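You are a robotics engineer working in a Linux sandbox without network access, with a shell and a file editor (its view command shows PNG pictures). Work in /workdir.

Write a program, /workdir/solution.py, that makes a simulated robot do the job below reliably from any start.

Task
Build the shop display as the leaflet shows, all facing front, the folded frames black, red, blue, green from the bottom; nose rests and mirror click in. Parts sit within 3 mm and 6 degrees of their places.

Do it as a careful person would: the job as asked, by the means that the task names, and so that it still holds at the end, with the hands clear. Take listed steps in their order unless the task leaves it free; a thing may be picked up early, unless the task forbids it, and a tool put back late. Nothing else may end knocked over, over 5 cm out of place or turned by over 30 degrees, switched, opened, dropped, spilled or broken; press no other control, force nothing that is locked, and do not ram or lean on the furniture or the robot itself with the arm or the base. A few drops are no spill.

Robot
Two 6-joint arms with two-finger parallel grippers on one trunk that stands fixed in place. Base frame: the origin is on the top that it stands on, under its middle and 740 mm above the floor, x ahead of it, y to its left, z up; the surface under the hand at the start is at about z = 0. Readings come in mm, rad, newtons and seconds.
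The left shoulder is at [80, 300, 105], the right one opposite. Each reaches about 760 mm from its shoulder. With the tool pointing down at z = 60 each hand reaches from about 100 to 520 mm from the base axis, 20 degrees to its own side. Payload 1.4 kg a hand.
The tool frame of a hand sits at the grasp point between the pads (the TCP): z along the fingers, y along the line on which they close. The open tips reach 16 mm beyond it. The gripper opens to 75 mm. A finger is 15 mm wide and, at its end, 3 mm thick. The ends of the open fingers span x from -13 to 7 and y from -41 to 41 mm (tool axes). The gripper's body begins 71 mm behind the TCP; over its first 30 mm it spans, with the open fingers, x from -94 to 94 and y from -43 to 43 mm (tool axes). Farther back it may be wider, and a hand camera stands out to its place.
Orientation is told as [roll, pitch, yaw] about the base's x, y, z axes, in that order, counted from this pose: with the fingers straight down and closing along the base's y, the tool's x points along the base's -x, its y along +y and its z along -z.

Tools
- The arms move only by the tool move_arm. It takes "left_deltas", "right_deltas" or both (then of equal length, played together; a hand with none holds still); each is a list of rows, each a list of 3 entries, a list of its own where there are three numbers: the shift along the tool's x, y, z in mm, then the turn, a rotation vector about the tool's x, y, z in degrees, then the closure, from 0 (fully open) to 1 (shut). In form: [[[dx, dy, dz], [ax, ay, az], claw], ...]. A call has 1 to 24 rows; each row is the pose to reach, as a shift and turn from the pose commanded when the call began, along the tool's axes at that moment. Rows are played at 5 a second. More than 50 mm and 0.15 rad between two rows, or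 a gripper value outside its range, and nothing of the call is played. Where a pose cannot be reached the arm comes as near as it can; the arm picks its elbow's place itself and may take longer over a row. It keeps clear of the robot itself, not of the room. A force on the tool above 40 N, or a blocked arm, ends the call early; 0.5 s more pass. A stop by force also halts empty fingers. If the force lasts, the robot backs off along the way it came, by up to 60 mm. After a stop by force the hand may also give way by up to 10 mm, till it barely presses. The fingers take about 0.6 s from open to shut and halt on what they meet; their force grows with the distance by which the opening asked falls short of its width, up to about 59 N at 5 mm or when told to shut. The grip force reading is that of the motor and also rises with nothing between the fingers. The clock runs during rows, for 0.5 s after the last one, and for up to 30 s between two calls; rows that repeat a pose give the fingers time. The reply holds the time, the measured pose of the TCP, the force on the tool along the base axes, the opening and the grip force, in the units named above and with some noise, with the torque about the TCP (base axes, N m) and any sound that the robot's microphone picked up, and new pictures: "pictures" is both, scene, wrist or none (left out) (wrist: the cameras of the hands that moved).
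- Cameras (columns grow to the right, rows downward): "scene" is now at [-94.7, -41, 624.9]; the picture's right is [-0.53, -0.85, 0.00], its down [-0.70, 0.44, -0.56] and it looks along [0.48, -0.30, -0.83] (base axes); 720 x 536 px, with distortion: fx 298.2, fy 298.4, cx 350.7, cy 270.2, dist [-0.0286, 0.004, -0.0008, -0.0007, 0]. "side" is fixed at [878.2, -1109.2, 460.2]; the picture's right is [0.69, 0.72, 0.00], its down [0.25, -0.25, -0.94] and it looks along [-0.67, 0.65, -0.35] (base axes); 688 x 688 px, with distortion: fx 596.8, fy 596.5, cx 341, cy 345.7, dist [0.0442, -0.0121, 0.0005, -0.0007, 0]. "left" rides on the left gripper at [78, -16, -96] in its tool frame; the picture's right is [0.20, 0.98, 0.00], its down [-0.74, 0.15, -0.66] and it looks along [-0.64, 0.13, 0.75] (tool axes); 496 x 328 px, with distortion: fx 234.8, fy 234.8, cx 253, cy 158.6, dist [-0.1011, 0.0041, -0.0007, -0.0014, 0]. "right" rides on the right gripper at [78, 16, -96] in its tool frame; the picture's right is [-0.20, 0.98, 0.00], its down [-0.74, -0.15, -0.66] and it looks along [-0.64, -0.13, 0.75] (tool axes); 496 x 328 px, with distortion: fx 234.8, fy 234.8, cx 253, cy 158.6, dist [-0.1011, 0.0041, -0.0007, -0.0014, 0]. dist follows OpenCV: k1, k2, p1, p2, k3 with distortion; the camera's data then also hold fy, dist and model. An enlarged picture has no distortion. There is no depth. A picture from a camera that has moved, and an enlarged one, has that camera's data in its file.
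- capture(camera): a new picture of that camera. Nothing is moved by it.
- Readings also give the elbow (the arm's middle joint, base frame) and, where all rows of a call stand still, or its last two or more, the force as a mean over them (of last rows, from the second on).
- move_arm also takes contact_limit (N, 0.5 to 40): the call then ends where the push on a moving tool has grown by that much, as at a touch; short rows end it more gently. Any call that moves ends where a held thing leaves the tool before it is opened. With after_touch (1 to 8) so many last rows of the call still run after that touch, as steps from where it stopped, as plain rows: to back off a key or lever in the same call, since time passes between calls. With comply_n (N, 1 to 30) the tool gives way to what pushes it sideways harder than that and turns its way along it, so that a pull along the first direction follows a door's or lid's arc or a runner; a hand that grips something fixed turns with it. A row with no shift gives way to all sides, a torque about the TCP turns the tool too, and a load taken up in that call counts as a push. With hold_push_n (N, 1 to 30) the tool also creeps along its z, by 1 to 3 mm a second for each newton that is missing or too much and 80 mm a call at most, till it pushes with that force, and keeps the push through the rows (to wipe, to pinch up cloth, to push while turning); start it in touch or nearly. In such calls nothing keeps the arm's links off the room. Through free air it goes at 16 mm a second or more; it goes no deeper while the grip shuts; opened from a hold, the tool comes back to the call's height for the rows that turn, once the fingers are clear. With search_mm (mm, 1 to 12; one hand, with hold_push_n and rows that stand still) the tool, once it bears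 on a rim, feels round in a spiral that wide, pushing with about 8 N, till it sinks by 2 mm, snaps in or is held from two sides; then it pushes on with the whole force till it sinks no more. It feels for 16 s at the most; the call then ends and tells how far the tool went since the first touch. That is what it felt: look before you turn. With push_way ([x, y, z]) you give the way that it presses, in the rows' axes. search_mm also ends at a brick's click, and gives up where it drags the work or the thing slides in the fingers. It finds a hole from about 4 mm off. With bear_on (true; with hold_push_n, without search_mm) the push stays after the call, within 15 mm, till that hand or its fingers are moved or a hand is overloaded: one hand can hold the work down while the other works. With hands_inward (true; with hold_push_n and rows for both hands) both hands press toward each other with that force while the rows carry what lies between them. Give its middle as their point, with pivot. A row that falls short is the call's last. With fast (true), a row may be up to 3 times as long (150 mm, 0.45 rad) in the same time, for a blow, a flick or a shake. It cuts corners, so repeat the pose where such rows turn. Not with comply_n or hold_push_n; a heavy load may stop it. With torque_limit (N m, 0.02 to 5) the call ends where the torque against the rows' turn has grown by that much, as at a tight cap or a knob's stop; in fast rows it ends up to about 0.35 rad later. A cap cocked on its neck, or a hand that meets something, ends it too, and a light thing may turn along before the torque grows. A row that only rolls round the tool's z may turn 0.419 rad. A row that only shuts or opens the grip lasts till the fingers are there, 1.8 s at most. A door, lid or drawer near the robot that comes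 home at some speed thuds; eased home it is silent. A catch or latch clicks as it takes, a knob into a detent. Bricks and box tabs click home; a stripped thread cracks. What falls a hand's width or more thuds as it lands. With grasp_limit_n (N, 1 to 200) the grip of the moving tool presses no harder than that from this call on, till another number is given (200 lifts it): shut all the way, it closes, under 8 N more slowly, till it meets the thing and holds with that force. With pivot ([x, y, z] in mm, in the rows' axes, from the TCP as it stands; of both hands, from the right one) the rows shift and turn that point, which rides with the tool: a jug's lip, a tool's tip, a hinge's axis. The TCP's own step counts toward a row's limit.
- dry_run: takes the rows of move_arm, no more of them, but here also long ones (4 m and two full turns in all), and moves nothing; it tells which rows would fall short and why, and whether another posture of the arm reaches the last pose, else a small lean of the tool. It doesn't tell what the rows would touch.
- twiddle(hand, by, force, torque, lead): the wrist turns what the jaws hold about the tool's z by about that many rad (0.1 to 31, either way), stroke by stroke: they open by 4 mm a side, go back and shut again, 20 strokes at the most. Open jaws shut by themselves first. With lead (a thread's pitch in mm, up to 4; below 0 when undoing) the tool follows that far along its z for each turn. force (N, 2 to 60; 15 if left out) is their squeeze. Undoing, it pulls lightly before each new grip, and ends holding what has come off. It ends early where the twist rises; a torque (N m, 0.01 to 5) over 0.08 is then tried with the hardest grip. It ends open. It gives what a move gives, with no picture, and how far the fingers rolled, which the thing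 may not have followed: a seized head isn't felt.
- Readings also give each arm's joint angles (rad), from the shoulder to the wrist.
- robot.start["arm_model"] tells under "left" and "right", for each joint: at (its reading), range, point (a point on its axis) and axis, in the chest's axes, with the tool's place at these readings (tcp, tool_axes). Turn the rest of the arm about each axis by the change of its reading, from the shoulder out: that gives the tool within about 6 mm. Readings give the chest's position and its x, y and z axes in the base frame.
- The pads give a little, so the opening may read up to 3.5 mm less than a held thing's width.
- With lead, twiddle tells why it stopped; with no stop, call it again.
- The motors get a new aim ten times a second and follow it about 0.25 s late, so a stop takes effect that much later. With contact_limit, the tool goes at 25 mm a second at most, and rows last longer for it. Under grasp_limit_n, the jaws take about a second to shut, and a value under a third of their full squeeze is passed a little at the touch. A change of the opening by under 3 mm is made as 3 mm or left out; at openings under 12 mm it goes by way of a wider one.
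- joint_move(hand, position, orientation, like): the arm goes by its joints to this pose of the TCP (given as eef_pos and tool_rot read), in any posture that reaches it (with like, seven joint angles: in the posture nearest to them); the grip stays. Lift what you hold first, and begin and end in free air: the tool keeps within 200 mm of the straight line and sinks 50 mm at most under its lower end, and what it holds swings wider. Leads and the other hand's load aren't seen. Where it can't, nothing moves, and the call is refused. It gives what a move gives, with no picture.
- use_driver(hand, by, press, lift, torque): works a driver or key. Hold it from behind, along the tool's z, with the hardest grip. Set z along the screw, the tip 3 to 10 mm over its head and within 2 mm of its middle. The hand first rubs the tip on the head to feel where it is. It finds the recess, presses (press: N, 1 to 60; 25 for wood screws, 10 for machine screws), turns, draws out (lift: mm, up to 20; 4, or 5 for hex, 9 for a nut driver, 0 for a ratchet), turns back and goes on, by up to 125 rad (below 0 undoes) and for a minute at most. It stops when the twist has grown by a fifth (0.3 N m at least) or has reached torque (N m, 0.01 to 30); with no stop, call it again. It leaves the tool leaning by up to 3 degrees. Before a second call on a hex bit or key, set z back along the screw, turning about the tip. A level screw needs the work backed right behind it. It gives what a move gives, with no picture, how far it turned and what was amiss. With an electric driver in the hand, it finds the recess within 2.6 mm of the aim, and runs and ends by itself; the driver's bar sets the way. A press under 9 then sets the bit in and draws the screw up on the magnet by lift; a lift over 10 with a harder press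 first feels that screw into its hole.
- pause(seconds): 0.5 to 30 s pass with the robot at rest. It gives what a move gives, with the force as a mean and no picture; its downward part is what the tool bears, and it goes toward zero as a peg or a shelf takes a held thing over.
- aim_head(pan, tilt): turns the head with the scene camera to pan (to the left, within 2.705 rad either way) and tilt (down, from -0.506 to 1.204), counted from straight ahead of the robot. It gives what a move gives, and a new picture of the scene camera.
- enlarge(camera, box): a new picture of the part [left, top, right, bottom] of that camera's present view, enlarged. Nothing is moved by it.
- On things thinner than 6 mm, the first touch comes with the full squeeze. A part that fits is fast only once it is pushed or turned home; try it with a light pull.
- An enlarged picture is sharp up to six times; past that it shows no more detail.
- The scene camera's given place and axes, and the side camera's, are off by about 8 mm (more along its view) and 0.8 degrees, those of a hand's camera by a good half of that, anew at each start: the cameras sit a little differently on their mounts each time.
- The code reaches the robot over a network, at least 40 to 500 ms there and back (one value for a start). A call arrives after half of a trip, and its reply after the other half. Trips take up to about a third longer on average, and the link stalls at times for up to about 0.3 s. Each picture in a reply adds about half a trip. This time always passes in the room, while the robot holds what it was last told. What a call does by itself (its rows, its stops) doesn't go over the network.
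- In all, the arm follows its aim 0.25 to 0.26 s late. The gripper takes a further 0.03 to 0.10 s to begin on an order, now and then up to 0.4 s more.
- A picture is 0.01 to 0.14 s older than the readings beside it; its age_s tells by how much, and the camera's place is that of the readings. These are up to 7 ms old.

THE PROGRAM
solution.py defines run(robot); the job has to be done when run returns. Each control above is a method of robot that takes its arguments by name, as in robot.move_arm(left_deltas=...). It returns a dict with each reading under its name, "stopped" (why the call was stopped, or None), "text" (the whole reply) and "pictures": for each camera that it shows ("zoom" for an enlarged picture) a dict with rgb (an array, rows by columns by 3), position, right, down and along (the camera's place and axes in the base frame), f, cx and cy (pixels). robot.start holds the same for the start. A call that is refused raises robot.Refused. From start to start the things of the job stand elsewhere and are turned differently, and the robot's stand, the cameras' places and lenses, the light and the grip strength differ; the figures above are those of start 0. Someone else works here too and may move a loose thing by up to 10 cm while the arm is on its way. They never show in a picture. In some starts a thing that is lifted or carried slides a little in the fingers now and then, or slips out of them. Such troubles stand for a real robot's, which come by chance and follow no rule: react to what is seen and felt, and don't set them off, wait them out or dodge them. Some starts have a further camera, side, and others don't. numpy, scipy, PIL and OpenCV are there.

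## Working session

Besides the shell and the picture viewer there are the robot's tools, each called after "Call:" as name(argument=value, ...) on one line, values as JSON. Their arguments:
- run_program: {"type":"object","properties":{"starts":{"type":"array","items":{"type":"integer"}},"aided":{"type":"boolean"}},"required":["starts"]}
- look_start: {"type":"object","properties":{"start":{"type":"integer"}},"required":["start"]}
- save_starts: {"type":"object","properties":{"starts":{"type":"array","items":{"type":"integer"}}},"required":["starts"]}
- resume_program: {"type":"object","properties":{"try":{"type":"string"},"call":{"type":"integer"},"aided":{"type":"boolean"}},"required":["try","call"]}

Start 0 reads:
clock: 0.0
left_eef_pos: [397.3, 293.6, 117.7]
left_tool_rot: [-0.014, 0.003, 0.003]
left_wrist_force: [-0.5, -0.3, 0.0]
left_wrist_torque: [-0.03, -0.02, -0.01]
left_opening: 75.0
left_gripper_force: 0.0
left_joint angles: [0.01, 0.429, 0.0, 1.33, 1.386, 1.557, 0.012]
left_elbow: [190.1, 299.0, 344.9]
right_eef_pos: [398.4, -294.9, 124.8]
right_tool_rot: [0.009, 0.007, -0.005]
right_wrist_force: [-0.4, 0.4, -0.9]
right_wrist_torque: [0.0, 0.04, 0.02]
right_opening: 75.0
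right_gripper_force: 0.2
right_joint angles: [0.009, 0.442, 0.0, 1.286, 1.421, 1.562, 0.014]
right_elbow: [193.1, -299.1, 343.9]
chest position: [-0.0, 0.0, 104.9]
chest axes: [[1.0, 0.0, 0.0], [0.0, 1.0, 0.0], [0.0, 0.0, 1.0]]
head pan, tilt: [-0.56, 0.974]
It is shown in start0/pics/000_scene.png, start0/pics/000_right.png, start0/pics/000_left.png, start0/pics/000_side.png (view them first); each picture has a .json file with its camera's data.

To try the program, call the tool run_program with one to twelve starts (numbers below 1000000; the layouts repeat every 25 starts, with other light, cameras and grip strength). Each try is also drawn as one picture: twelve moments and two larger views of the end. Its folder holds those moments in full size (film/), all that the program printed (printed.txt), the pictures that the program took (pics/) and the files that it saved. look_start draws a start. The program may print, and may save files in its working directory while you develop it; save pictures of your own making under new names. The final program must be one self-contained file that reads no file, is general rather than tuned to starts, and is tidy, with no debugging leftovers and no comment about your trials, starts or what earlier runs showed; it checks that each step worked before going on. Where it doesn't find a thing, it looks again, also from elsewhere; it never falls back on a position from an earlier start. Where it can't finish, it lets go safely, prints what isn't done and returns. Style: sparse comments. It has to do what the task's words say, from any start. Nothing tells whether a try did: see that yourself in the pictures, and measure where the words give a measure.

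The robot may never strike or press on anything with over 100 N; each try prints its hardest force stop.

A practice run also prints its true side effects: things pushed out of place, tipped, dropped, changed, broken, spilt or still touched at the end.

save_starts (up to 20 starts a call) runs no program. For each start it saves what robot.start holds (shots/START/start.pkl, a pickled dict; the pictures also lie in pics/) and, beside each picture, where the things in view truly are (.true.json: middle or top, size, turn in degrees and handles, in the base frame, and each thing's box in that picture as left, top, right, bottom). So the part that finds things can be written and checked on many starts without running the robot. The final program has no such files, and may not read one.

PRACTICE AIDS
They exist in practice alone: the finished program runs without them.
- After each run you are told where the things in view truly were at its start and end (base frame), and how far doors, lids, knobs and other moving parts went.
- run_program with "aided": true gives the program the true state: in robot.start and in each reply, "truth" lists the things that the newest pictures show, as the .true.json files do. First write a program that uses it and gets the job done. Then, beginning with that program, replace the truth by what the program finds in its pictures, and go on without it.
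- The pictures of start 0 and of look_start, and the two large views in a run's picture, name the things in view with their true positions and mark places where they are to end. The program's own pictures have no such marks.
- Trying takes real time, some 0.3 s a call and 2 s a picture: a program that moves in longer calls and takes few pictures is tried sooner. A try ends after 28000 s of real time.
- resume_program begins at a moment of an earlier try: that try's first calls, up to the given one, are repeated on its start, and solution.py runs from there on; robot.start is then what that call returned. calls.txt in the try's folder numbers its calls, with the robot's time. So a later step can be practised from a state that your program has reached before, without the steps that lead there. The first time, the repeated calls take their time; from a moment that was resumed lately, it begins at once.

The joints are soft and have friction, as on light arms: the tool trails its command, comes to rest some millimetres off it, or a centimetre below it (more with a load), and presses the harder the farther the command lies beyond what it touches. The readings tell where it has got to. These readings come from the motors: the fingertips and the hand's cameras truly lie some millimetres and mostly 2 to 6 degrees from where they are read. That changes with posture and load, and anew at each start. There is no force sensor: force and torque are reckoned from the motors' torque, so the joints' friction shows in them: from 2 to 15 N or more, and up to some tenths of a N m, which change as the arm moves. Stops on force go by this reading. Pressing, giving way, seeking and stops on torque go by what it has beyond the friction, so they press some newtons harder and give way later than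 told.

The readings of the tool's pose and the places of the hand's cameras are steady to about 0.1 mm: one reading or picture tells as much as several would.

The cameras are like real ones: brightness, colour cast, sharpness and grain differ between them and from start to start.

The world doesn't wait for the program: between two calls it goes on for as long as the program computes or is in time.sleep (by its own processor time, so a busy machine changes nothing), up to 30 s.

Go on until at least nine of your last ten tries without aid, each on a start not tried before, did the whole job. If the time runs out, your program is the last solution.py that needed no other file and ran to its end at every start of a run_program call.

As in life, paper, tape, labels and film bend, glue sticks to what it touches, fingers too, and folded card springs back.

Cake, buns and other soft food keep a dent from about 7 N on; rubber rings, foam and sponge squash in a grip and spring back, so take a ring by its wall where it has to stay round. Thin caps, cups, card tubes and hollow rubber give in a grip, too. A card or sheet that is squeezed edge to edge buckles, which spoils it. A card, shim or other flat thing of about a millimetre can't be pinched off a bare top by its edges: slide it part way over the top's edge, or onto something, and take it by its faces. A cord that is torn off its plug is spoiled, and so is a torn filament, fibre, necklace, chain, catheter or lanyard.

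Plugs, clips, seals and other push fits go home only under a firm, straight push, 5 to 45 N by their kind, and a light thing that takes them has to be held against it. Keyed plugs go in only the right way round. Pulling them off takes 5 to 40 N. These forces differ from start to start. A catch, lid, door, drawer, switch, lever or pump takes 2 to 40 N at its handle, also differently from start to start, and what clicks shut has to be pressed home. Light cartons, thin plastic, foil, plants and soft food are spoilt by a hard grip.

```bash
cd /workdir; ls -laR . | head -50; nproc; free -g; python3 -c "import numpy, scipy, cv2, PIL; print(numpy.__version__, scipy.__version__, cv2.__version__, PIL.__version__)"; python3 --version
```

```text
.:
total 16
drwxr-xr-x  4 agent agent 4096 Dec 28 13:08 .
drwxr-xr-x 22 root  root  4096 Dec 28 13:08 ..
drwxr-xr-x  2 agent agent 4096 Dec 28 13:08 pics
drwxr-xr-x  3 agent agent 4096 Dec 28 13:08 start0

./pics:
total 8
drwxr-xr-x 2 agent agent 4096 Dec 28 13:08 .
drwxr-xr-x 4 agent agent 4096 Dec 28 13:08 ..

./start0:
total 12
drwxr-xr-x 3 agent agent 4096 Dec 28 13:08 .
drwxr-xr-x 4 agent agent 4096 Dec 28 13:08 ..
drwxr-xr-x 2 agent agent 4096 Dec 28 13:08 pics

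./start0/pics:
total 1708
drwxr-xr-x 2 agent agent   4096 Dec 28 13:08 .
drwxr-xr-x 3 agent agent   4096 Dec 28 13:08 ..
-rw-r--r-- 1 agent agent    276 Jan  1  1970 000_left.json
-rw-r--r-- 1 agent agent 241867 Jan  1  1970 000_left.png
-rw-r--r-- 1 agent agent    276 Jan  1  1970 000_right.json
-rw-r--r-- 1 agent agent 226621 Jan  1  1970 000_right.png
-rw-r--r-- 1 agent agent    274 Jan  1  1970 000_scene.json
-rw-r--r-- 1 agent agent 556136 Jan  1  1970 000_scene.png
-rw-r--r-- 1 agent agent    275 Jan  1  1970 000_side.json
-rw-r--r-- 1 agent agent 688729 Jan  1  1970 000_side.png
2
               total        used        free      shared  buff/cache   available
Mem:               3           0           3           0           0           3
Swap:              0           0           0
2.3.5 1.16.1 4.12.0 12.3.0
Python 3.13.15
```

View /workdir/start0/pics/000_scene.png

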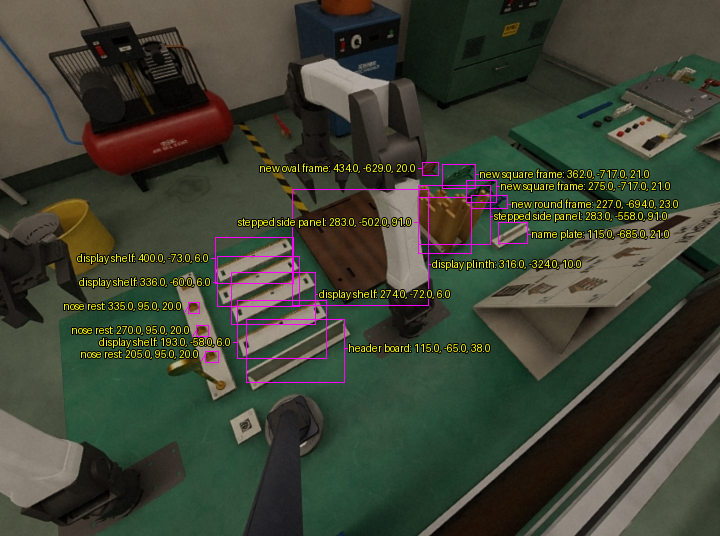

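View /workdir/start0/pics/000_right.png

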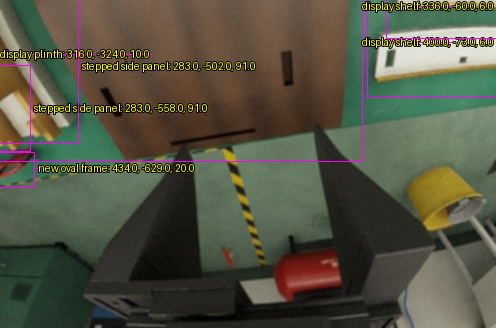

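View /workdir/start0/pics/000_left.png

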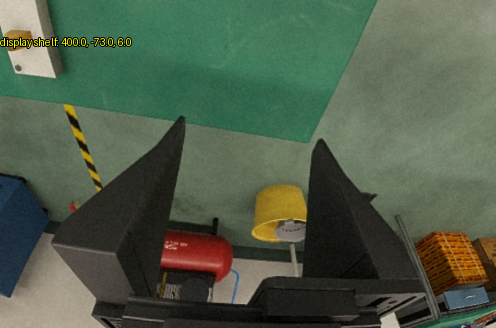

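View /workdir/start0/pics/000_side.png

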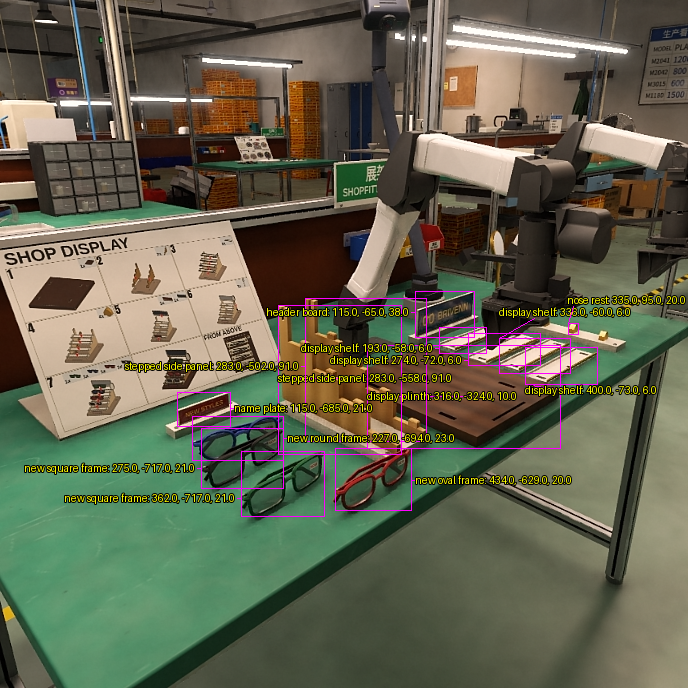

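Call:
save_starts(starts=[0,1,2,3,4,5,6,7,8,9,10,11])

```text
shots/0: start.pkl, pics/000_scene.true.json, pics/000_right.true.json, pics/000_left.true.json, pics/000_side.true.json
shots/1: start.pkl, pics/000_scene.true.json, pics/000_right.true.json, pics/000_left.true.json, pics/000_side.true.json
shots/2: start.pkl, pics/000_scene.true.json, pics/000_right.true.json, pics/000_left.true.json, pics/000_side.true.json
shots/3: start.pkl, pics/000_scene.true.json, pics/000_right.true.json, pics/000_left.true.json, pics/000_side.true.json
shots/4: start.pkl, pics/000_scene.true.json, pics/000_right.true.json, pics/000_left.true.json, pics/000_side.true.json
shots/5: start.pkl, pics/000_scene.true.json, pics/000_right.true.json, pics/000_left.true.json, pics/000_side.true.json
shots/6: start.pkl, pics/000_scene.true.json, pics/000_right.true.json, pics/000_left.true.json, pics/000_side.true.json
shots/7: start.pkl, pics/000_scene.true.json, pics/000_right.true.json, pics/000_left.true.json, pics/000_side.true.json
shots/8: start.pkl, pics/000_scene.true.json, pics/000_right.true.json, pics/000_left.true.json, pics/000_side.true.json
shots/9: start.pkl, pics/000_scene.true.json, pics/000_right.true.json, pics/000_left.true.json, pics/000_side.true.json
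shots/10: start.pkl, pics/000_scene.true.json, pics/000_right.true.json, pics/000_left.true.json, pics/000_side.true.json
shots/11: start.pkl, pics/000_scene.true.json, pics/000_right.true.json, pics/000_left.true.json, pics/000_side.true.json
```

```bash
cd /workdir; cat start0/pics/*.json; ls -R shots | head -40
```

```text
{"position": [318.8, 279.7, 216.2], "right": [-0.2066, 0.9783, -0.0112], "down": [0.7406, 0.1639, 0.6516], "along": [0.6394, 0.1263, -0.7585], "f": 234.8, "cx": 253.0, "cy": 158.6, "fy": 234.8, "dist": [-0.1011, 0.0041, -0.0007, -0.0014, 0], "model": "radial", "age_s": 0.042}{"position": [320.0, -279.4, 220.9], "right": [0.2066, 0.9784, 0.008], "down": [0.7432, -0.1622, 0.6492], "along": [0.6364, -0.1281, -0.7606], "f": 234.8, "cx": 253.0, "cy": 158.6, "fy": 234.8, "dist": [-0.1011, 0.0041, -0.0007, -0.0014, 0], "model": "radial", "age_s": 0.046}{"position": [-94.7, -41.0, 624.9], "right": [-0.5318, -0.8469, 0.0], "down": [-0.7005, 0.4399, -0.562], "along": [0.4759, -0.2989, -0.8272], "f": 298.2, "cx": 350.7, "cy": 270.2, "fy": 298.4, "dist": [-0.0286, 0.004, -0.0008, -0.0007, 0], "model": "radial", "age_s": 0.036}{"position": [878.2, -1109.2, 460.2], "right": [0.6944, 0.7196, 0.0], "down": [0.2542, -0.2453, -0.9355], "along": [-0.6732, 0.6496, -0.3532], "f": 596.8, "cx": 341.0, "cy": 345.7, "fy": 596.5, "dist": [0.0442, -0.0121, 0.0005, -0.0007, 0], "model": "radial", "age_s": 0.023}shots:
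0
1
10
11
2
3
4
5
6
7
8
9

shots/0:
pics
start.pkl

shots/0/pics:
000_left.json
000_left.png
000_left.true.json
000_right.json
000_right.png
000_right.true.json
000_scene.json
000_scene.png
000_scene.true.json
000_side.json
000_side.png
000_side.true.json

shots/1:
pics
start.pkl

shots/1/pics:
000_left.json
000_left.png
000_left.true.json
```

```bash
cd /workdir; for c in scene side left right; do echo $c; cat shots/0/pics/000_$c.true.json; echo; done; python3 -c "
import pickle
d=pickle.load(open('shots/0/start.pkl','rb'))
for k,v in d.items():
    if k=='pictures':
        for c,p in v.items(): print(c,{a:(b if a!='rgb' else b.shape) for a,b in p.items()})
    else: print(k,':',v)
"
```

```text
scene
{"time_s": 0.0, "things": [{"name": "display plinth", "centre": [316.0, -324.0, 10.0], "size": [240.0, 290.0, 20.0], "yaw": 90.0, "tilt": 0, "foot_top_z": [0.0, 20.0], "box": [292, 189, 428, 305]}, {"name": "stepped side panel", "centre": [283.0, -558.0, 91.0], "size": [8.0, 254.0, 173.0], "yaw": 90.0, "tilt": 0, "foot_top_z": [4.0, 177.0], "box": [418, 185, 490, 244]}, {"name": "stepped side panel", "centre": [283.0, -502.0, 91.0], "size": [8.0, 254.0, 173.0], "yaw": 90.0, "tilt": 0, "foot_top_z": [4.0, 177.0], "box": [418, 197, 471, 253]}, {"name": "display shelf", "centre": [400.0, -73.0, 6.0], "size": [192.0, 44.0, 11.0], "yaw": 90.0, "tilt": 0, "foot_top_z": [0.0, 11.0], "box": [215, 237, 293, 283]}, {"name": "new square frame", "centre": [275.0, -717.0, 21.0], "size": [137.0, 13.0, 43.0], "yaw": 95.0, "tilt": 0, "foot_top_z": [0.0, 43.0], "box": [466, 180, 496, 202]}, {"name": "display shelf", "centre": [336.0, -60.0, 6.0], "size": [192.0, 44.0, 11.0], "yaw": 90.0, "tilt": 0, "foot_top_z": [0.0, 11.0], "box": [217, 256, 299, 306]}, {"name": "new oval frame", "centre":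 [434.0, -629.0, 20.0], "size": [137.0, 13.0, 40.0], "yaw": 92.0, "tilt": 0, "foot_top_z": [0.0, 40.0], "box": [422, 162, 438, 175]}, {"name": "display shelf", "centre": [274.0, -72.0, 6.0], "size": [192.0, 44.0, 11.0], "yaw": 89.0, "tilt": 0, "foot_top_z": [0.0, 11.0], "box": [231, 272, 315, 324]}, {"name": "new round frame", "centre": [227.0, -694.0, 23.0], "size": [137.0, 13.0, 47.0], "yaw": 79.0, "tilt": 0, "foot_top_z": [0.0, 47.0], "box": [471, 195, 507, 208]}, {"name": "display shelf", "centre": [193.0, -58.0, 6.0], "size": [192.0, 44.0, 11.0], "yaw": 88.0, "tilt": 0, "foot_top_z": [0.0, 11.0], "box": [237, 300, 326, 358]}, {"name": "new square frame", "centre": [362.0, -717.0, 21.0], "size": [137.0, 13.0, 43.0], "yaw": 94.0, "tilt": 0, "foot_top_z": [0.0, 43.0], "box": [442, 164, 475, 188]}, {"name": "header board", "centre": [115.0, -65.0, 38.0], "size": [200.0, 4.0, 70.0], "yaw": 90.0, "tilt": 0, "foot_top_z": [3.0, 73.0], "box": [246, 319, 344, 382]}, {"name": "name plate", "centre": [115.0, -685.0, 21.0], "size": [90.0, 4.0, 36.0], "yaw": 90.0, "tilt": 0, "foot_top_z": [3.0, 39.0], "box": [498, 222, 527, 243]}, {"name": "nose rest", "centre": [205.0, 95.0, 20.0], "size": [21.0, 11.0, 24.0], "yaw": 90.0, "tilt": 0, "foot_top_z": [9.0, 32.0], "box": [205, 351, 218, 362]}, {"name": "nose rest", "centre": [270.0, 95.0, 20.0], "size": [21.0, 11.0, 24.0], "yaw": 90.0, "tilt": 0, "foot_top_z": [9.0, 32.0], "box": [196, 325, 208, 336]}, {"name": "nose rest", "centre": [335.0, 95.0, 20.0], "size": [21.0, 11.0, 24.0], "yaw": 90.0, "tilt": 0, "foot_top_z": [9.0, 32.0], "box": [188, 302, 199, 313]}]}
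side
{"time_s": 0.0, "things": [{"name": "display plinth", "centre": [316.0, -324.0, 10.0], "size": [240.0, 290.0, 20.0], "yaw": 90.0, "tilt": 0, "foot_top_z": [0.0, 20.0], "box": [367, 345, 560, 448]}, {"name": "stepped side panel", "centre": [283.0, -558.0, 91.0], "size": [8.0, 254.0, 173.0], "yaw": 90.0, "tilt": 0, "foot_top_z": [4.0, 177.0], "box": [278, 305, 401, 454]}, {"name": "stepped side panel", "centre": [283.0, -502.0, 91.0], "size": [8.0, 254.0, 173.0], "yaw": 90.0, "tilt": 0, "foot_top_z": [4.0, 177.0], "box": [305, 298, 426, 441]}, {"name": "display shelf", "centre": [400.0, -73.0, 6.0], "size": [192.0, 44.0, 11.0], "yaw": 90.0, "tilt": 0, "foot_top_z": [0.0, 11.0], "box": [525, 347, 597, 384]}, {"name": "new square frame", "centre": [275.0, -717.0, 21.0], "size": [137.0, 13.0, 43.0], "yaw": 95.0, "tilt": 0, "foot_top_z": [0.0, 43.0], "box": [201, 428, 283, 488]}, {"name": "display shelf", "centre": [336.0, -60.0, 6.0], "size": [192.0, 44.0, 11.0], "yaw": 90.0, "tilt": 0, "foot_top_z": [0.0, 11.0], "box": [499, 338, 570, 373]}, {"name": "new oval frame", "centre": [434.0, -629.0, 20.0], "size": [137.0, 13.0, 40.0], "yaw": 92.0, "tilt": 0, "foot_top_z": [0.0, 40.0], "box": [335, 448, 411, 510]}, {"name": "display shelf", "centre": [274.0, -72.0, 6.0], "size": [192.0, 44.0, 11.0], "yaw": 89.0, "tilt": 0, "foot_top_z": [0.0, 11.0], "box": [468, 333, 540, 365]}, {"name": "new round frame", "centre": [227.0, -694.0, 23.0], "size": [137.0, 13.0, 47.0], "yaw": 79.0, "tilt": 0, "foot_top_z": [0.0, 47.0], "box": [192, 416, 283, 460]}, {"name": "display shelf", "centre": [193.0, -58.0, 6.0], "size": [192.0, 44.0, 11.0], "yaw": 88.0, "tilt": 0, "foot_top_z": [0.0, 11.0], "box": [439, 327, 486, 353]}, {"name": "new square frame", "centre": [362.0, -717.0, 21.0], "size":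 [137.0, 13.0, 43.0], "yaw": 94.0, "tilt": 0, "foot_top_z": [0.0, 43.0], "box": [241, 451, 324, 516]}, {"name": "header board", "centre": [115.0, -65.0, 38.0], "size": [200.0, 4.0, 70.0], "yaw": 90.0, "tilt": 0, "foot_top_z": [3.0, 73.0], "box": [415, 291, 474, 337]}, {"name": "name plate", "centre": [115.0, -685.0, 21.0], "size": [90.0, 4.0, 36.0], "yaw": 90.0, "tilt": 0, "foot_top_z": [3.0, 39.0], "box": [177, 392, 230, 426]}, {"name": "nose rest", "centre": [205.0, 95.0, 20.0], "size": [21.0, 11.0, 24.0], "yaw": 90.0, "tilt": 0, "foot_top_z": [9.0, 32.0]}, {"name": "nose rest", "centre": [270.0, 95.0, 20.0], "size": [21.0, 11.0, 24.0], "yaw": 90.0, "tilt": 0, "foot_top_z": [9.0, 32.0]}, {"name": "nose rest", "centre": [335.0, 95.0, 20.0], "size": [21.0, 11.0, 24.0], "yaw": 90.0, "tilt": 0, "foot_top_z": [9.0, 32.0], "box": [568, 323, 578, 334]}]}
left
{"time_s": 0.0, "things": [{"name": "display plinth", "centre": [316.0, -324.0, 10.0], "size": [240.0, 290.0, 20.0], "yaw": 90.0, "tilt": 0, "foot_top_z": [0.0, 20.0]}, {"name": "stepped side panel", "centre": [283.0, -558.0, 91.0], "size": [8.0, 254.0, 173.0], "yaw": 90.0, "tilt": 0, "foot_top_z": [4.0, 177.0]}, {"name": "stepped side panel", "centre": [283.0, -502.0, 91.0], "size": [8.0, 254.0, 173.0], "yaw": 90.0, "tilt": 0, "foot_top_z": [4.0, 177.0]}, {"name": "display shelf", "centre": [400.0, -73.0, 6.0], "size": [192.0, 44.0, 11.0], "yaw": 90.0, "tilt": 0, "foot_top_z": [0.0, 11.0], "box": [-28, 29, -14, 55]}, {"name": "new square frame", "centre": [275.0, -717.0, 21.0], "size": [137.0, 13.0, 43.0], "yaw": 95.0, "tilt": 0, "foot_top_z": [0.0, 43.0]}, {"name": "display shelf", "centre": [336.0, -60.0, 6.0], "size": [192.0, 44.0, 11.0], "yaw": 90.0, "tilt": 0, "foot_top_z": [0.0, 11.0]}, {"name": "new oval frame",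 "centre": [434.0, -629.0, 20.0], "size": [137.0, 13.0, 40.0], "yaw": 92.0, "tilt": 0, "foot_top_z": [0.0, 40.0]}, {"name": "display shelf", "centre": [274.0, -72.0, 6.0], "size": [192.0, 44.0, 11.0], "yaw": 89.0, "tilt": 0, "foot_top_z": [0.0, 11.0]}, {"name": "new round frame", "centre": [227.0, -694.0, 23.0], "size": [137.0, 13.0, 47.0], "yaw": 79.0, "tilt": 0, "foot_top_z": [0.0, 47.0]}, {"name": "display shelf", "centre": [193.0, -58.0, 6.0], "size": [192.0, 44.0, 11.0], "yaw": 88.0, "tilt": 0, "foot_top_z": [0.0, 11.0]}, {"name": "new square frame", "centre": [362.0, -717.0, 21.0], "size": [137.0, 13.0, 43.0], "yaw": 94.0, "tilt": 0, "foot_top_z": [0.0, 43.0]}, {"name": "header board", "centre": [115.0, -65.0, 38.0], "size": [200.0, 4.0, 70.0], "yaw": 90.0, "tilt": 0, "foot_top_z": [3.0, 73.0]}, {"name": "name plate", "centre": [115.0, -685.0, 21.0], "size": [90.0, 4.0, 36.0], "yaw": 90.0, "tilt": 0, "foot_top_z": [3.0, 39.0]}, {"name": "nose rest", "centre": [205.0, 95.0, 20.0], "size": [21.0, 11.0, 24.0], "yaw": 90.0, "tilt": 0, "foot_top_z": [9.0, 32.0]}, {"name": "nose rest", "centre": [270.0, 95.0, 20.0], "size": [21.0, 11.0, 24.0], "yaw": 90.0, "tilt": 0, "foot_top_z": [9.0, 32.0]}, {"name": "nose rest", "centre": [335.0, 95.0, 20.0], "size": [21.0, 11.0, 24.0], "yaw": 90.0, "tilt": 0, "foot_top_z": [9.0, 32.0]}]}
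right
{"time_s": 0.0, "things": [{"name": "display plinth", "centre": [316.0, -324.0, 10.0], "size": [240.0, 290.0, 20.0], "yaw": 90.0, "tilt": 0, "foot_top_z": [0.0, 20.0], "box": [-4, -55, 362, 161]}, {"name": "stepped side panel", "centre": [283.0, -558.0, 91.0], "size": [8.0, 254.0, 173.0], "yaw": 90.0, "tilt": 0, "foot_top_z": [4.0, 177.0], "box": [-37, 65, 30, 151]}, {"name": "stepped side panel", "centre": [283.0, -502.0, 91.0], "size": [8.0, 254.0, 173.0], "yaw": 90.0, "tilt": 0, "foot_top_z": [4.0, 177.0], "box": [-37, -28, 78, 143]}, {"name": "display shelf", "centre": [400.0, -73.0, 6.0], "size": [192.0, 44.0, 11.0], "yaw": 90.0, "tilt": 0, "foot_top_z": [0.0, 11.0], "box": [367, -7, 535, 97]}, {"name": "new square frame", "centre": [275.0, -717.0, 21.0], "size": [137.0, 13.0, 43.0], "yaw": 95.0, "tilt": 0, "foot_top_z": [0.0, 43.0]}, {"name": "display shelf", "centre": [336.0, -60.0, 6.0], "size": [192.0, 44.0, 11.0], "yaw": 90.0, "tilt": 0, "foot_top_z": [0.0, 11.0], "box": [386, -51, 524, 38]}, {"name": "new oval frame", "centre": [434.0, -629.0, 20.0], "size": [137.0, 13.0, 40.0], "yaw": 92.0, "tilt": 0, "foot_top_z": [0.0, 40.0], "box": [-37, 152, 34, 187]}, {"name": "display shelf", "centre": [274.0, -72.0, 6.0], "size": [192.0, 44.0, 11.0], "yaw": 89.0, "tilt": 0, "foot_top_z": [0.0, 11.0]}, {"name": "new round frame", "centre": [227.0, -694.0, 23.0], "size": [137.0, 13.0, 47.0], "yaw": 79.0, "tilt": 0, "foot_top_z": [0.0, 47.0]}, {"name": "display shelf", "centre": [193.0, -58.0, 6.0], "size": [192.0, 44.0, 11.0], "yaw": 88.0, "tilt": 0, "foot_top_z": [0.0, 11.0]}, {"name": "new square frame", "centre": [362.0, -717.0, 21.0], "size": [137.0, 13.0, 43.0], "yaw": 94.0, "tilt": 0, "foot_top_z": [0.0, 43.0]}, {"name": "header board", "centre": [115.0, -65.0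, 38.0], "size": [200.0, 4.0, 70.0], "yaw": 90.0, "tilt": 0, "foot_top_z": [3.0, 73.0]}, {"name": "name plate", "centre": [115.0, -685.0, 21.0], "size": [90.0, 4.0, 36.0], "yaw": 90.0, "tilt": 0, "foot_top_z": [3.0, 39.0]}, {"name": "nose rest", "centre": [205.0, 95.0, 20.0], "size": [21.0, 11.0, 24.0], "yaw": 90.0, "tilt": 0, "foot_top_z": [9.0, 32.0]}, {"name": "nose rest", "centre": [270.0, 95.0, 20.0], "size": [21.0, 11.0, 24.0], "yaw": 90.0, "tilt": 0, "foot_top_z": [9.0, 32.0]}, {"name": "nose rest", "centre": [335.0, 95.0, 20.0], "size": [21.0, 11.0, 24.0], "yaw": 90.0, "tilt": 0, "foot_top_z": [9.0, 32.0]}]}
stopped : None
text : clock: 0.0
left_eef_pos: [397.3, 293.6, 117.7]
left_tool_rot: [-0.014, 0.003, 0.003]
left_wrist_force: [-0.5, -0.3, 0.0]
left_wrist_torque: [-0.03, -0.02, -0.01]
left_opening: 75.0
left_gripper_force: 0.0
left_joint angles: [0.01, 0.429, 0.0, 1.33, 1.386, 1.557, 0.012]
left_elbow: [190.1, 299.0, 344.9]
right_eef_pos: [398.4, -294.9, 124.8]
right_tool_rot: [0.009, 0.007, -0.005]
right_wrist_force: [-0.4, 0.4, -0.9]
right_wrist_torque: [0.0, 0.04, 0.02]
right_opening: 75.0
right_gripper_force: 0.2
right_joint angles: [0.009, 0.442, 0.0, 1.286, 1.421, 1.562, 0.014]
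right_elbow: [193.1, -299.1, 343.9]
chest position: [-0.0, 0.0, 104.9]
chest axes: [[1.0, 0.0, 0.0], [0.0, 1.0, 0.0], [0.0, 0.0, 1.0]]
head pan, tilt: [-0.56, 0.974]
clock : 0.0
left_eef_pos : [397.3, 293.6, 117.7]
left_tool_rot : [-0.014, 0.003, 0.003]
left_wrist_force : [-0.5, -0.3, 0.0]
left_wrist_torque : [-0.03, -0.02, -0.01]
left_opening : 75.0
left_gripper_force : 0.0
left_joint angles : [0.01, 0.429, 0.0, 1.33, 1.386, 1.557, 0.012]
left_elbow : [190.1, 299.0, 344.9]
right_eef_pos : [398.4, -294.9, 124.8]
right_tool_rot : [0.009, 0.007, -0.005]
right_wrist_force : [-0.4, 0.4, -0.9]
right_wrist_torque : [0.0, 0.04, 0.02]
right_opening : 75.0
right_gripper_force : 0.2
right_joint angles : [0.009, 0.442, 0.0, 1.286, 1.421, 1.562, 0.014]
right_elbow : [193.1, -299.1, 343.9]
chest position : [-0.0, 0.0, 104.9]
chest axes : [[1.0, 0.0, 0.0], [0.0, 1.0, 0.0], [0.0, 0.0, 1.0]]
head pan, tilt : [-0.56, 0.974]
scene {'position': array([-94.7, -41. , 624.9]), 'right': array([-0.5318, -0.8469,  0.    ]), 'down': array([-0.7005,  0.4399, -0.562 ]), 'along': array([ 0.4759, -0.2989, -0.8272]), 'f': 298.2, 'cx': 350.7, 'cy': 270.2, 'fy': 298.4, 'dist': array([-0.0286,  0.004 , -0.0008, -0.0007,  0.    ]), 'model': 'radial', 'age_s': 0.036, 'rgb': (536, 720, 3)}
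right {'position': array([ 320. , -279.4,  220.9]), 'right': array([0.2066, 0.9784, 0.008 ]), 'down': array([ 0.7432, -0.1622,  0.6492]), 'along': array([ 0.6364, -0.1281, -0.7606]), 'f': 234.8, 'cx': 253.0, 'cy': 158.6, 'fy': 234.8, 'dist': array([-0.1011,  0.0041, -0.0007, -0.0014,  0.    ]), 'model': 'radial', 'age_s': 0.046, 'rgb': (328, 496, 3)}
left {'position': array([318.8, 279.7, 216.2]), 'right': array([-0.2066,  0.9783, -0.0112]), 'down': array([0.7406, 0.1639, 0.6516]), 'along': array([ 0.6394,  0.1263, -0.7585]), 'f': 234.8, 'cx': 253.0, 'cy': 158.6, 'fy': 234.8, 'dist': array([-0.1011,  0.0041, -0.0007, -0.0014,  0.    ]), 'model': 'radial', 'age_s': 0.042, 'rgb': (328, 496, 3)}
side {'position': array([  878.2, -1109.2,   460.2]), 'right': array([0.6944, 0.7196, 0.    ]), 'down': array([ 0.2542, -0.2453, -0.9355]), 'along': array([-0.6732,  0.6496, -0.3532]), 'f': 596.8, 'cx': 341.0, 'cy': 345.7, 'fy': 596.5, 'dist': array([ 0.0442, -0.0121,  0.0005, -0.0007,  0.    ]), 'model': 'radial', 'age_s': 0.023, 'rgb': (688, 688, 3)}
arm_model : {'left': {'at': [0.01012, 0.42987, 0.0, 1.32959, 1.38562, 1.55701, 0.01309], 'range': [[-2.58309, 3.01942], [-1.53589, 2.05949], [0.0, 0.0], [0.03491, 3.05433], [-1.53589, 1.53589], [0.03491, 3.10669], [-2.05949, 2.05949]], 'point': [[60.0, 300.0, -40.9], [80.0, 299.8, 0.0], [80.0, 299.8, 0.0], [190.0, 298.7, 240.0], [441.9, 296.1, 253.0], [481.2, 295.7, 178.9], [441.5, 295.7, 143.7]], 'axis': [[0.0, 0.0, -1.0], [0.0101, 1.0, 0.0], [0.0, 0.0, 0.0], [0.0101, 1.0, 0.0], [0.0101, 1.0, 0.0], [0.9999, -0.0101, -0.0034], [0.0036, 0.0138, 0.9999]], 'slides': [False, False, False, False, False, False, False], 'tcp': [397.1, 293.7, 12.9], 'tool_axes': [[-1.0, -0.0029, 0.0036], [-0.003, 0.9999, -0.0138], [-0.0036, -0.0138, -0.9999]]},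 'right': {'at': [0.0089, 0.44122, 0.0, 1.28683, 1.42087, 1.5619, 0.01361], 'range': [[-2.58309, 3.01942], [-1.53589, 2.05949], [0.0, 0.0], [0.03491, 3.05433], [-1.53589, 1.53589], [0.03491, 3.10669], [-2.05949, 2.05949]], 'point': [[60.0, -300.0, -40.9], [80.0, -299.8, 0.0], [80.0, -299.8, 0.0], [192.7, -298.8, 238.8], [444.1, -296.6, 259.7], [483.0, -296.2, 185.4], [443.3, -296.3, 150.4]], 'axis': [[0.0, 0.0, 1.0], [-0.0089, 1.0, 0.0], [0.0, 0.0, 0.0], [-0.0089, 1.0, 0.0], [-0.0089, 1.0, 0.0], [-0.9999, -0.0089, 0.0073], [-0.0074, 0.0088, -0.9999]], 'slides': [False, False, False, False, False, False, False], 'tcp': [398.3, -294.9, 19.7], 'tool_axes': [[-1.0, 0.0048, 0.0074], [0.0049, 1.0, 0.0087], [-0.0074, 0.0088, -0.9999]]}}
```

View /workdir/shots/0/pics/000_scene.png

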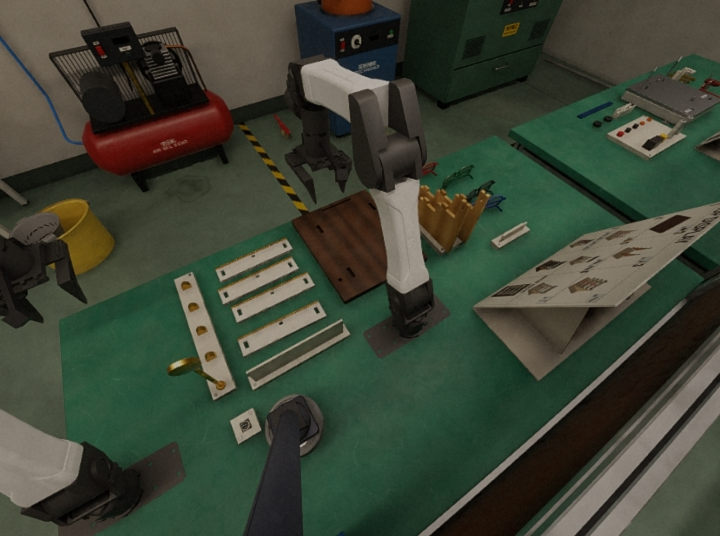

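```bash
cd /workdir; mkdir -p tmp; python3 -c "
import cv2, numpy as np, json, glob, os
ims=[cv2.imread(f'shots/{i}/pics/000_scene.png') for i in range(1,7)]
print([im.shape for im in ims])
H=max(i.shape[0] for i in ims);W=max(i.shape[1] for i in ims)
ims=[cv2.copyMakeBorder(i,0,H-i.shape[0],0,W-i.shape[1],0) for i in ims]
cv2.imwrite('tmp/m.png',np.vstack([np.hstack(ims[0:2]),np.hstack(ims[2:4]),np.hstack(ims[4:6])]))
for i in range(12):
    print(i, sorted(os.listdir(f'shots/{i}/pics')).__len__())
    seen={}
    for f in glob.glob(f'shots/{i}/pics/*.true.json'):
        for t in json.load(open(f))['things']:
            seen[(t['name'],tuple(t['centre']))]=t
    for k in sorted(seen): 
        t=seen[k]
        if i<5: print('   ',t['name'],t['centre'],t['size'],t['yaw'],t['tilt'])
"
cat > solution.py <<'E'
import numpy as np
from PIL import Image
def run(robot):
    def z(cam, box, name):
        r = robot.enlarge(camera=cam, box=box)
        p = r['pictures']['zoom']
        print(name, p['rgb'].shape, {k: v for k, v in p.items() if k != 'rgb'}, r['clock'] if 'clock' in r else None)
        Image.fromarray(p['rgb']).save(name + '.png')
    z('side', [0, 215, 280, 445], 'leaflet')
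    z('side', [0, 240, 120, 360], 'l1')
    z('side', [90, 230, 210, 350], 'l2')
    z('side', [160, 230, 280, 350], 'l3')
    z('side', [30, 310, 150, 430], 'l4')
    z('side', [110, 300, 230, 420], 'l5')
    z('side', [170, 290, 290, 410], 'l6')
    z('side', [260, 285, 440, 465], 'panels')
    z('side', [160, 380, 420, 530], 'frames')
    z('side', [400, 220, 640, 460], 'rest')
    z('scene', [150, 230, 360, 450], 'parts')
E
```

```text
[(536, 720, 3), (536, 720, 3), (536, 720, 3), (536, 720, 3), (536, 720, 3), (536, 720, 3)]
0 12
    display plinth [316.0, -324.0, 10.0] [240.0, 290.0, 20.0] 90.0 0
    display shelf [193.0, -58.0, 6.0] [192.0, 44.0, 11.0] 88.0 0
    display shelf [274.0, -72.0, 6.0] [192.0, 44.0, 11.0] 89.0 0
    display shelf [336.0, -60.0, 6.0] [192.0, 44.0, 11.0] 90.0 0
    display shelf [400.0, -73.0, 6.0] [192.0, 44.0, 11.0] 90.0 0
    header board [115.0, -65.0, 38.0] [200.0, 4.0, 70.0] 90.0 0
    name plate [115.0, -685.0, 21.0] [90.0, 4.0, 36.0] 90.0 0
    new oval frame [434.0, -629.0, 20.0] [137.0, 13.0, 40.0] 92.0 0
    new round frame [227.0, -694.0, 23.0] [137.0, 13.0, 47.0] 79.0 0
    new square frame [275.0, -717.0, 21.0] [137.0, 13.0, 43.0] 95.0 0
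    new square frame [362.0, -717.0, 21.0] [137.0, 13.0, 43.0] 94.0 0
    nose rest [205.0, 95.0, 20.0] [21.0, 11.0, 24.0] 90.0 0
    nose rest [270.0, 95.0, 20.0] [21.0, 11.0, 24.0] 90.0 0
    nose rest [335.0, 95.0, 20.0] [21.0, 11.0, 24.0] 90.0 0
    stepped side panel [283.0, -558.0, 91.0] [8.0, 254.0, 173.0] 90.0 0
    stepped side panel [283.0, -502.0, 91.0] [8.0, 254.0, 173.0] 90.0 0
1 12
    display plinth [313.0, -344.0, 10.0] [240.0, 290.0, 20.0] 90.0 0
    display shelf [188.0, -67.0, 6.0] [192.0, 44.0, 11.0] 93.0 0
    display shelf [262.0, -60.0, 6.0] [192.0, 44.0, 11.0] 90.0 0
    display shelf [325.0, -82.0, 6.0] [192.0, 44.0, 11.0] 88.0 0
    display shelf [420.0, -84.0, 6.0] [192.0, 44.0, 11.0] 81.0 0
    header board [115.0, -65.0, 38.0] [200.0, 4.0, 70.0] 90.0 0
    name plate [115.0, -685.0, 21.0] [90.0, 4.0, 36.0] 90.0 0
    new oval frame [430.0, -654.0, 20.0] [137.0, 13.0, 40.0] 90.0 0
    new round frame [193.0, -688.0, 23.0] [137.0, 13.0, 47.0] 91.0 0
    new square frame [236.0, -670.0, 21.0] [137.0, 13.0, 43.0] 89.0 0
    new square frame [331.0, -733.0, 21.0] [137.0, 13.0, 43.0] 59.0 0
    nose rest [205.0, 95.0, 20.0] [21.0, 11.0, 24.0] 90.0 0
    nose rest [270.0, 95.0, 20.0] [21.0, 11.0, 24.0] 90.0 0
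    nose rest [335.0, 95.0, 20.0] [21.0, 11.0, 24.0] 90.0 0
    stepped side panel [283.0, -558.0, 91.0] [8.0, 254.0, 173.0] 90.0 0
    stepped side panel [283.0, -502.0, 91.0] [8.0, 254.0, 173.0] 90.0 0
2 12
    display plinth [272.0, -322.0, 10.0] [240.0, 290.0, 20.0] 86.0 0
    display shelf [186.0, -80.0, 6.0] [192.0, 44.0, 11.0] 92.0 0
    display shelf [257.0, -40.0, 6.0] [192.0, 44.0, 11.0] 89.0 0
    display shelf [328.0, -81.0, 6.0] [192.0, 44.0, 11.0] 88.0 0
    display shelf [415.0, -53.0, 6.0] [192.0, 44.0, 11.0] 81.0 0
    header board [115.0, -65.0, 38.0] [200.0, 4.0, 70.0] 90.0 0
    name plate [115.0, -685.0, 21.0] [90.0, 4.0, 36.0] 90.0 0
    new oval frame [386.0, -671.0, 20.0] [137.0, 13.0, 40.0] 80.0 0
    new round frame [165.0, -667.0, 23.0] [137.0, 13.0, 47.0] 80.0 0
    new square frame [235.0, -694.0, 21.0] [137.0, 13.0, 43.0] 94.0 0
    new square frame [309.0, -719.0, 21.0] [137.0, 13.0, 43.0] 101.0 0
    nose rest [205.0, 95.0, 20.0] [21.0, 11.0, 24.0] 90.0 0
    nose rest [270.0, 95.0, 20.0] [21.0, 11.0, 24.0] 90.0 0
    nose rest [335.0, 95.0, 20.0] [21.0, 11.0, 24.0] 90.0 0
    stepped side panel [283.0, -558.0, 91.0] [8.0, 254.0, 173.0] 90.0 0
    stepped side panel [283.0, -502.0, 91.0] [8.0, 254.0, 173.0] 90.0 0
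3 12
    display plinth [308.0, -345.0, 10.0] [240.0, 290.0, 20.0] 87.0 0
    display shelf [171.0, -66.0, 6.0] [192.0, 44.0, 11.0] 87.0 0
    display shelf [255.0, -45.0, 6.0] [192.0, 44.0, 11.0] 94.0 0
    display shelf [328.0, -63.0, 6.0] [192.0, 44.0, 11.0] 91.0 0
    display shelf [413.0, -79.0, 6.0] [192.0, 44.0, 11.0] 92.0 0
    header board [115.0, -65.0, 38.0] [200.0, 4.0, 70.0] 90.0 0
    name plate [115.0, -685.0, 21.0] [90.0, 4.0, 36.0] 90.0 0
    new oval frame [421.0, -715.0, 20.0] [137.0, 13.0, 40.0] 113.0 0
    new round frame [237.0, -717.0, 23.0] [137.0, 13.0, 47.0] 91.0 0
    new square frame [183.0, -691.0, 21.0] [137.0, 13.0, 43.0] 75.0 0
    new square frame [330.0, -725.0, 21.0] [137.0, 13.0, 43.0] 106.0 0
    nose rest [205.0, 95.0, 20.0] [21.0, 11.0, 24.0] 90.0 0
    nose rest [270.0, 95.0, 20.0] [21.0, 11.0, 24.0] 90.0 0
    nose rest [335.0, 95.0, 20.0] [21.0, 11.0, 24.0] 90.0 0
    stepped side panel [283.0, -558.0, 91.0] [8.0, 254.0, 173.0] 90.0 0
    stepped side panel [283.0, -502.0, 91.0] [8.0, 254.0, 173.0] 90.0 0
4 12
    display plinth [302.0, -313.0, 10.0] [240.0, 290.0, 20.0] 87.0 0
    display shelf [211.0, -73.0, 6.0] [192.0, 44.0, 11.0] 93.0 0
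    display shelf [277.0, -45.0, 6.0] [192.0, 44.0, 11.0] 90.0 0
    display shelf [371.0, -51.0, 6.0] [192.0, 44.0, 11.0] 87.0 0
    display shelf [438.0, -61.0, 6.0] [192.0, 44.0, 11.0] 92.0 0
    header board [115.0, -65.0, 38.0] [200.0, 4.0, 70.0] 90.0 0
    name plate [115.0, -685.0, 21.0] [90.0, 4.0, 36.0] 90.0 0
    new oval frame [425.0, -647.0, 20.0] [137.0, 13.0, 40.0] 82.0 0
    new round frame [200.0, -668.0, 23.0] [137.0, 13.0, 47.0] 67.0 0
    new square frame [289.0, -734.0, 21.0] [137.0, 13.0, 43.0] 72.0 0
    new square frame [363.0, -723.0, 21.0] [137.0, 13.0, 43.0] 73.0 0
    nose rest [205.0, 95.0, 20.0] [21.0, 11.0, 24.0] 90.0 0
    nose rest [270.0, 95.0, 20.0] [21.0, 11.0, 24.0] 90.0 0
    nose rest [335.0, 95.0, 20.0] [21.0, 11.0, 24.0] 90.0 0
    stepped side panel [283.0, -558.0, 91.0] [8.0, 254.0, 173.0] 90.0 0
    stepped side panel [283.0, -502.0, 91.0] [8.0, 254.0, 173.0] 90.0 0
5 12
6 12
7 12
8 12
9 12
10 12
11 12
```

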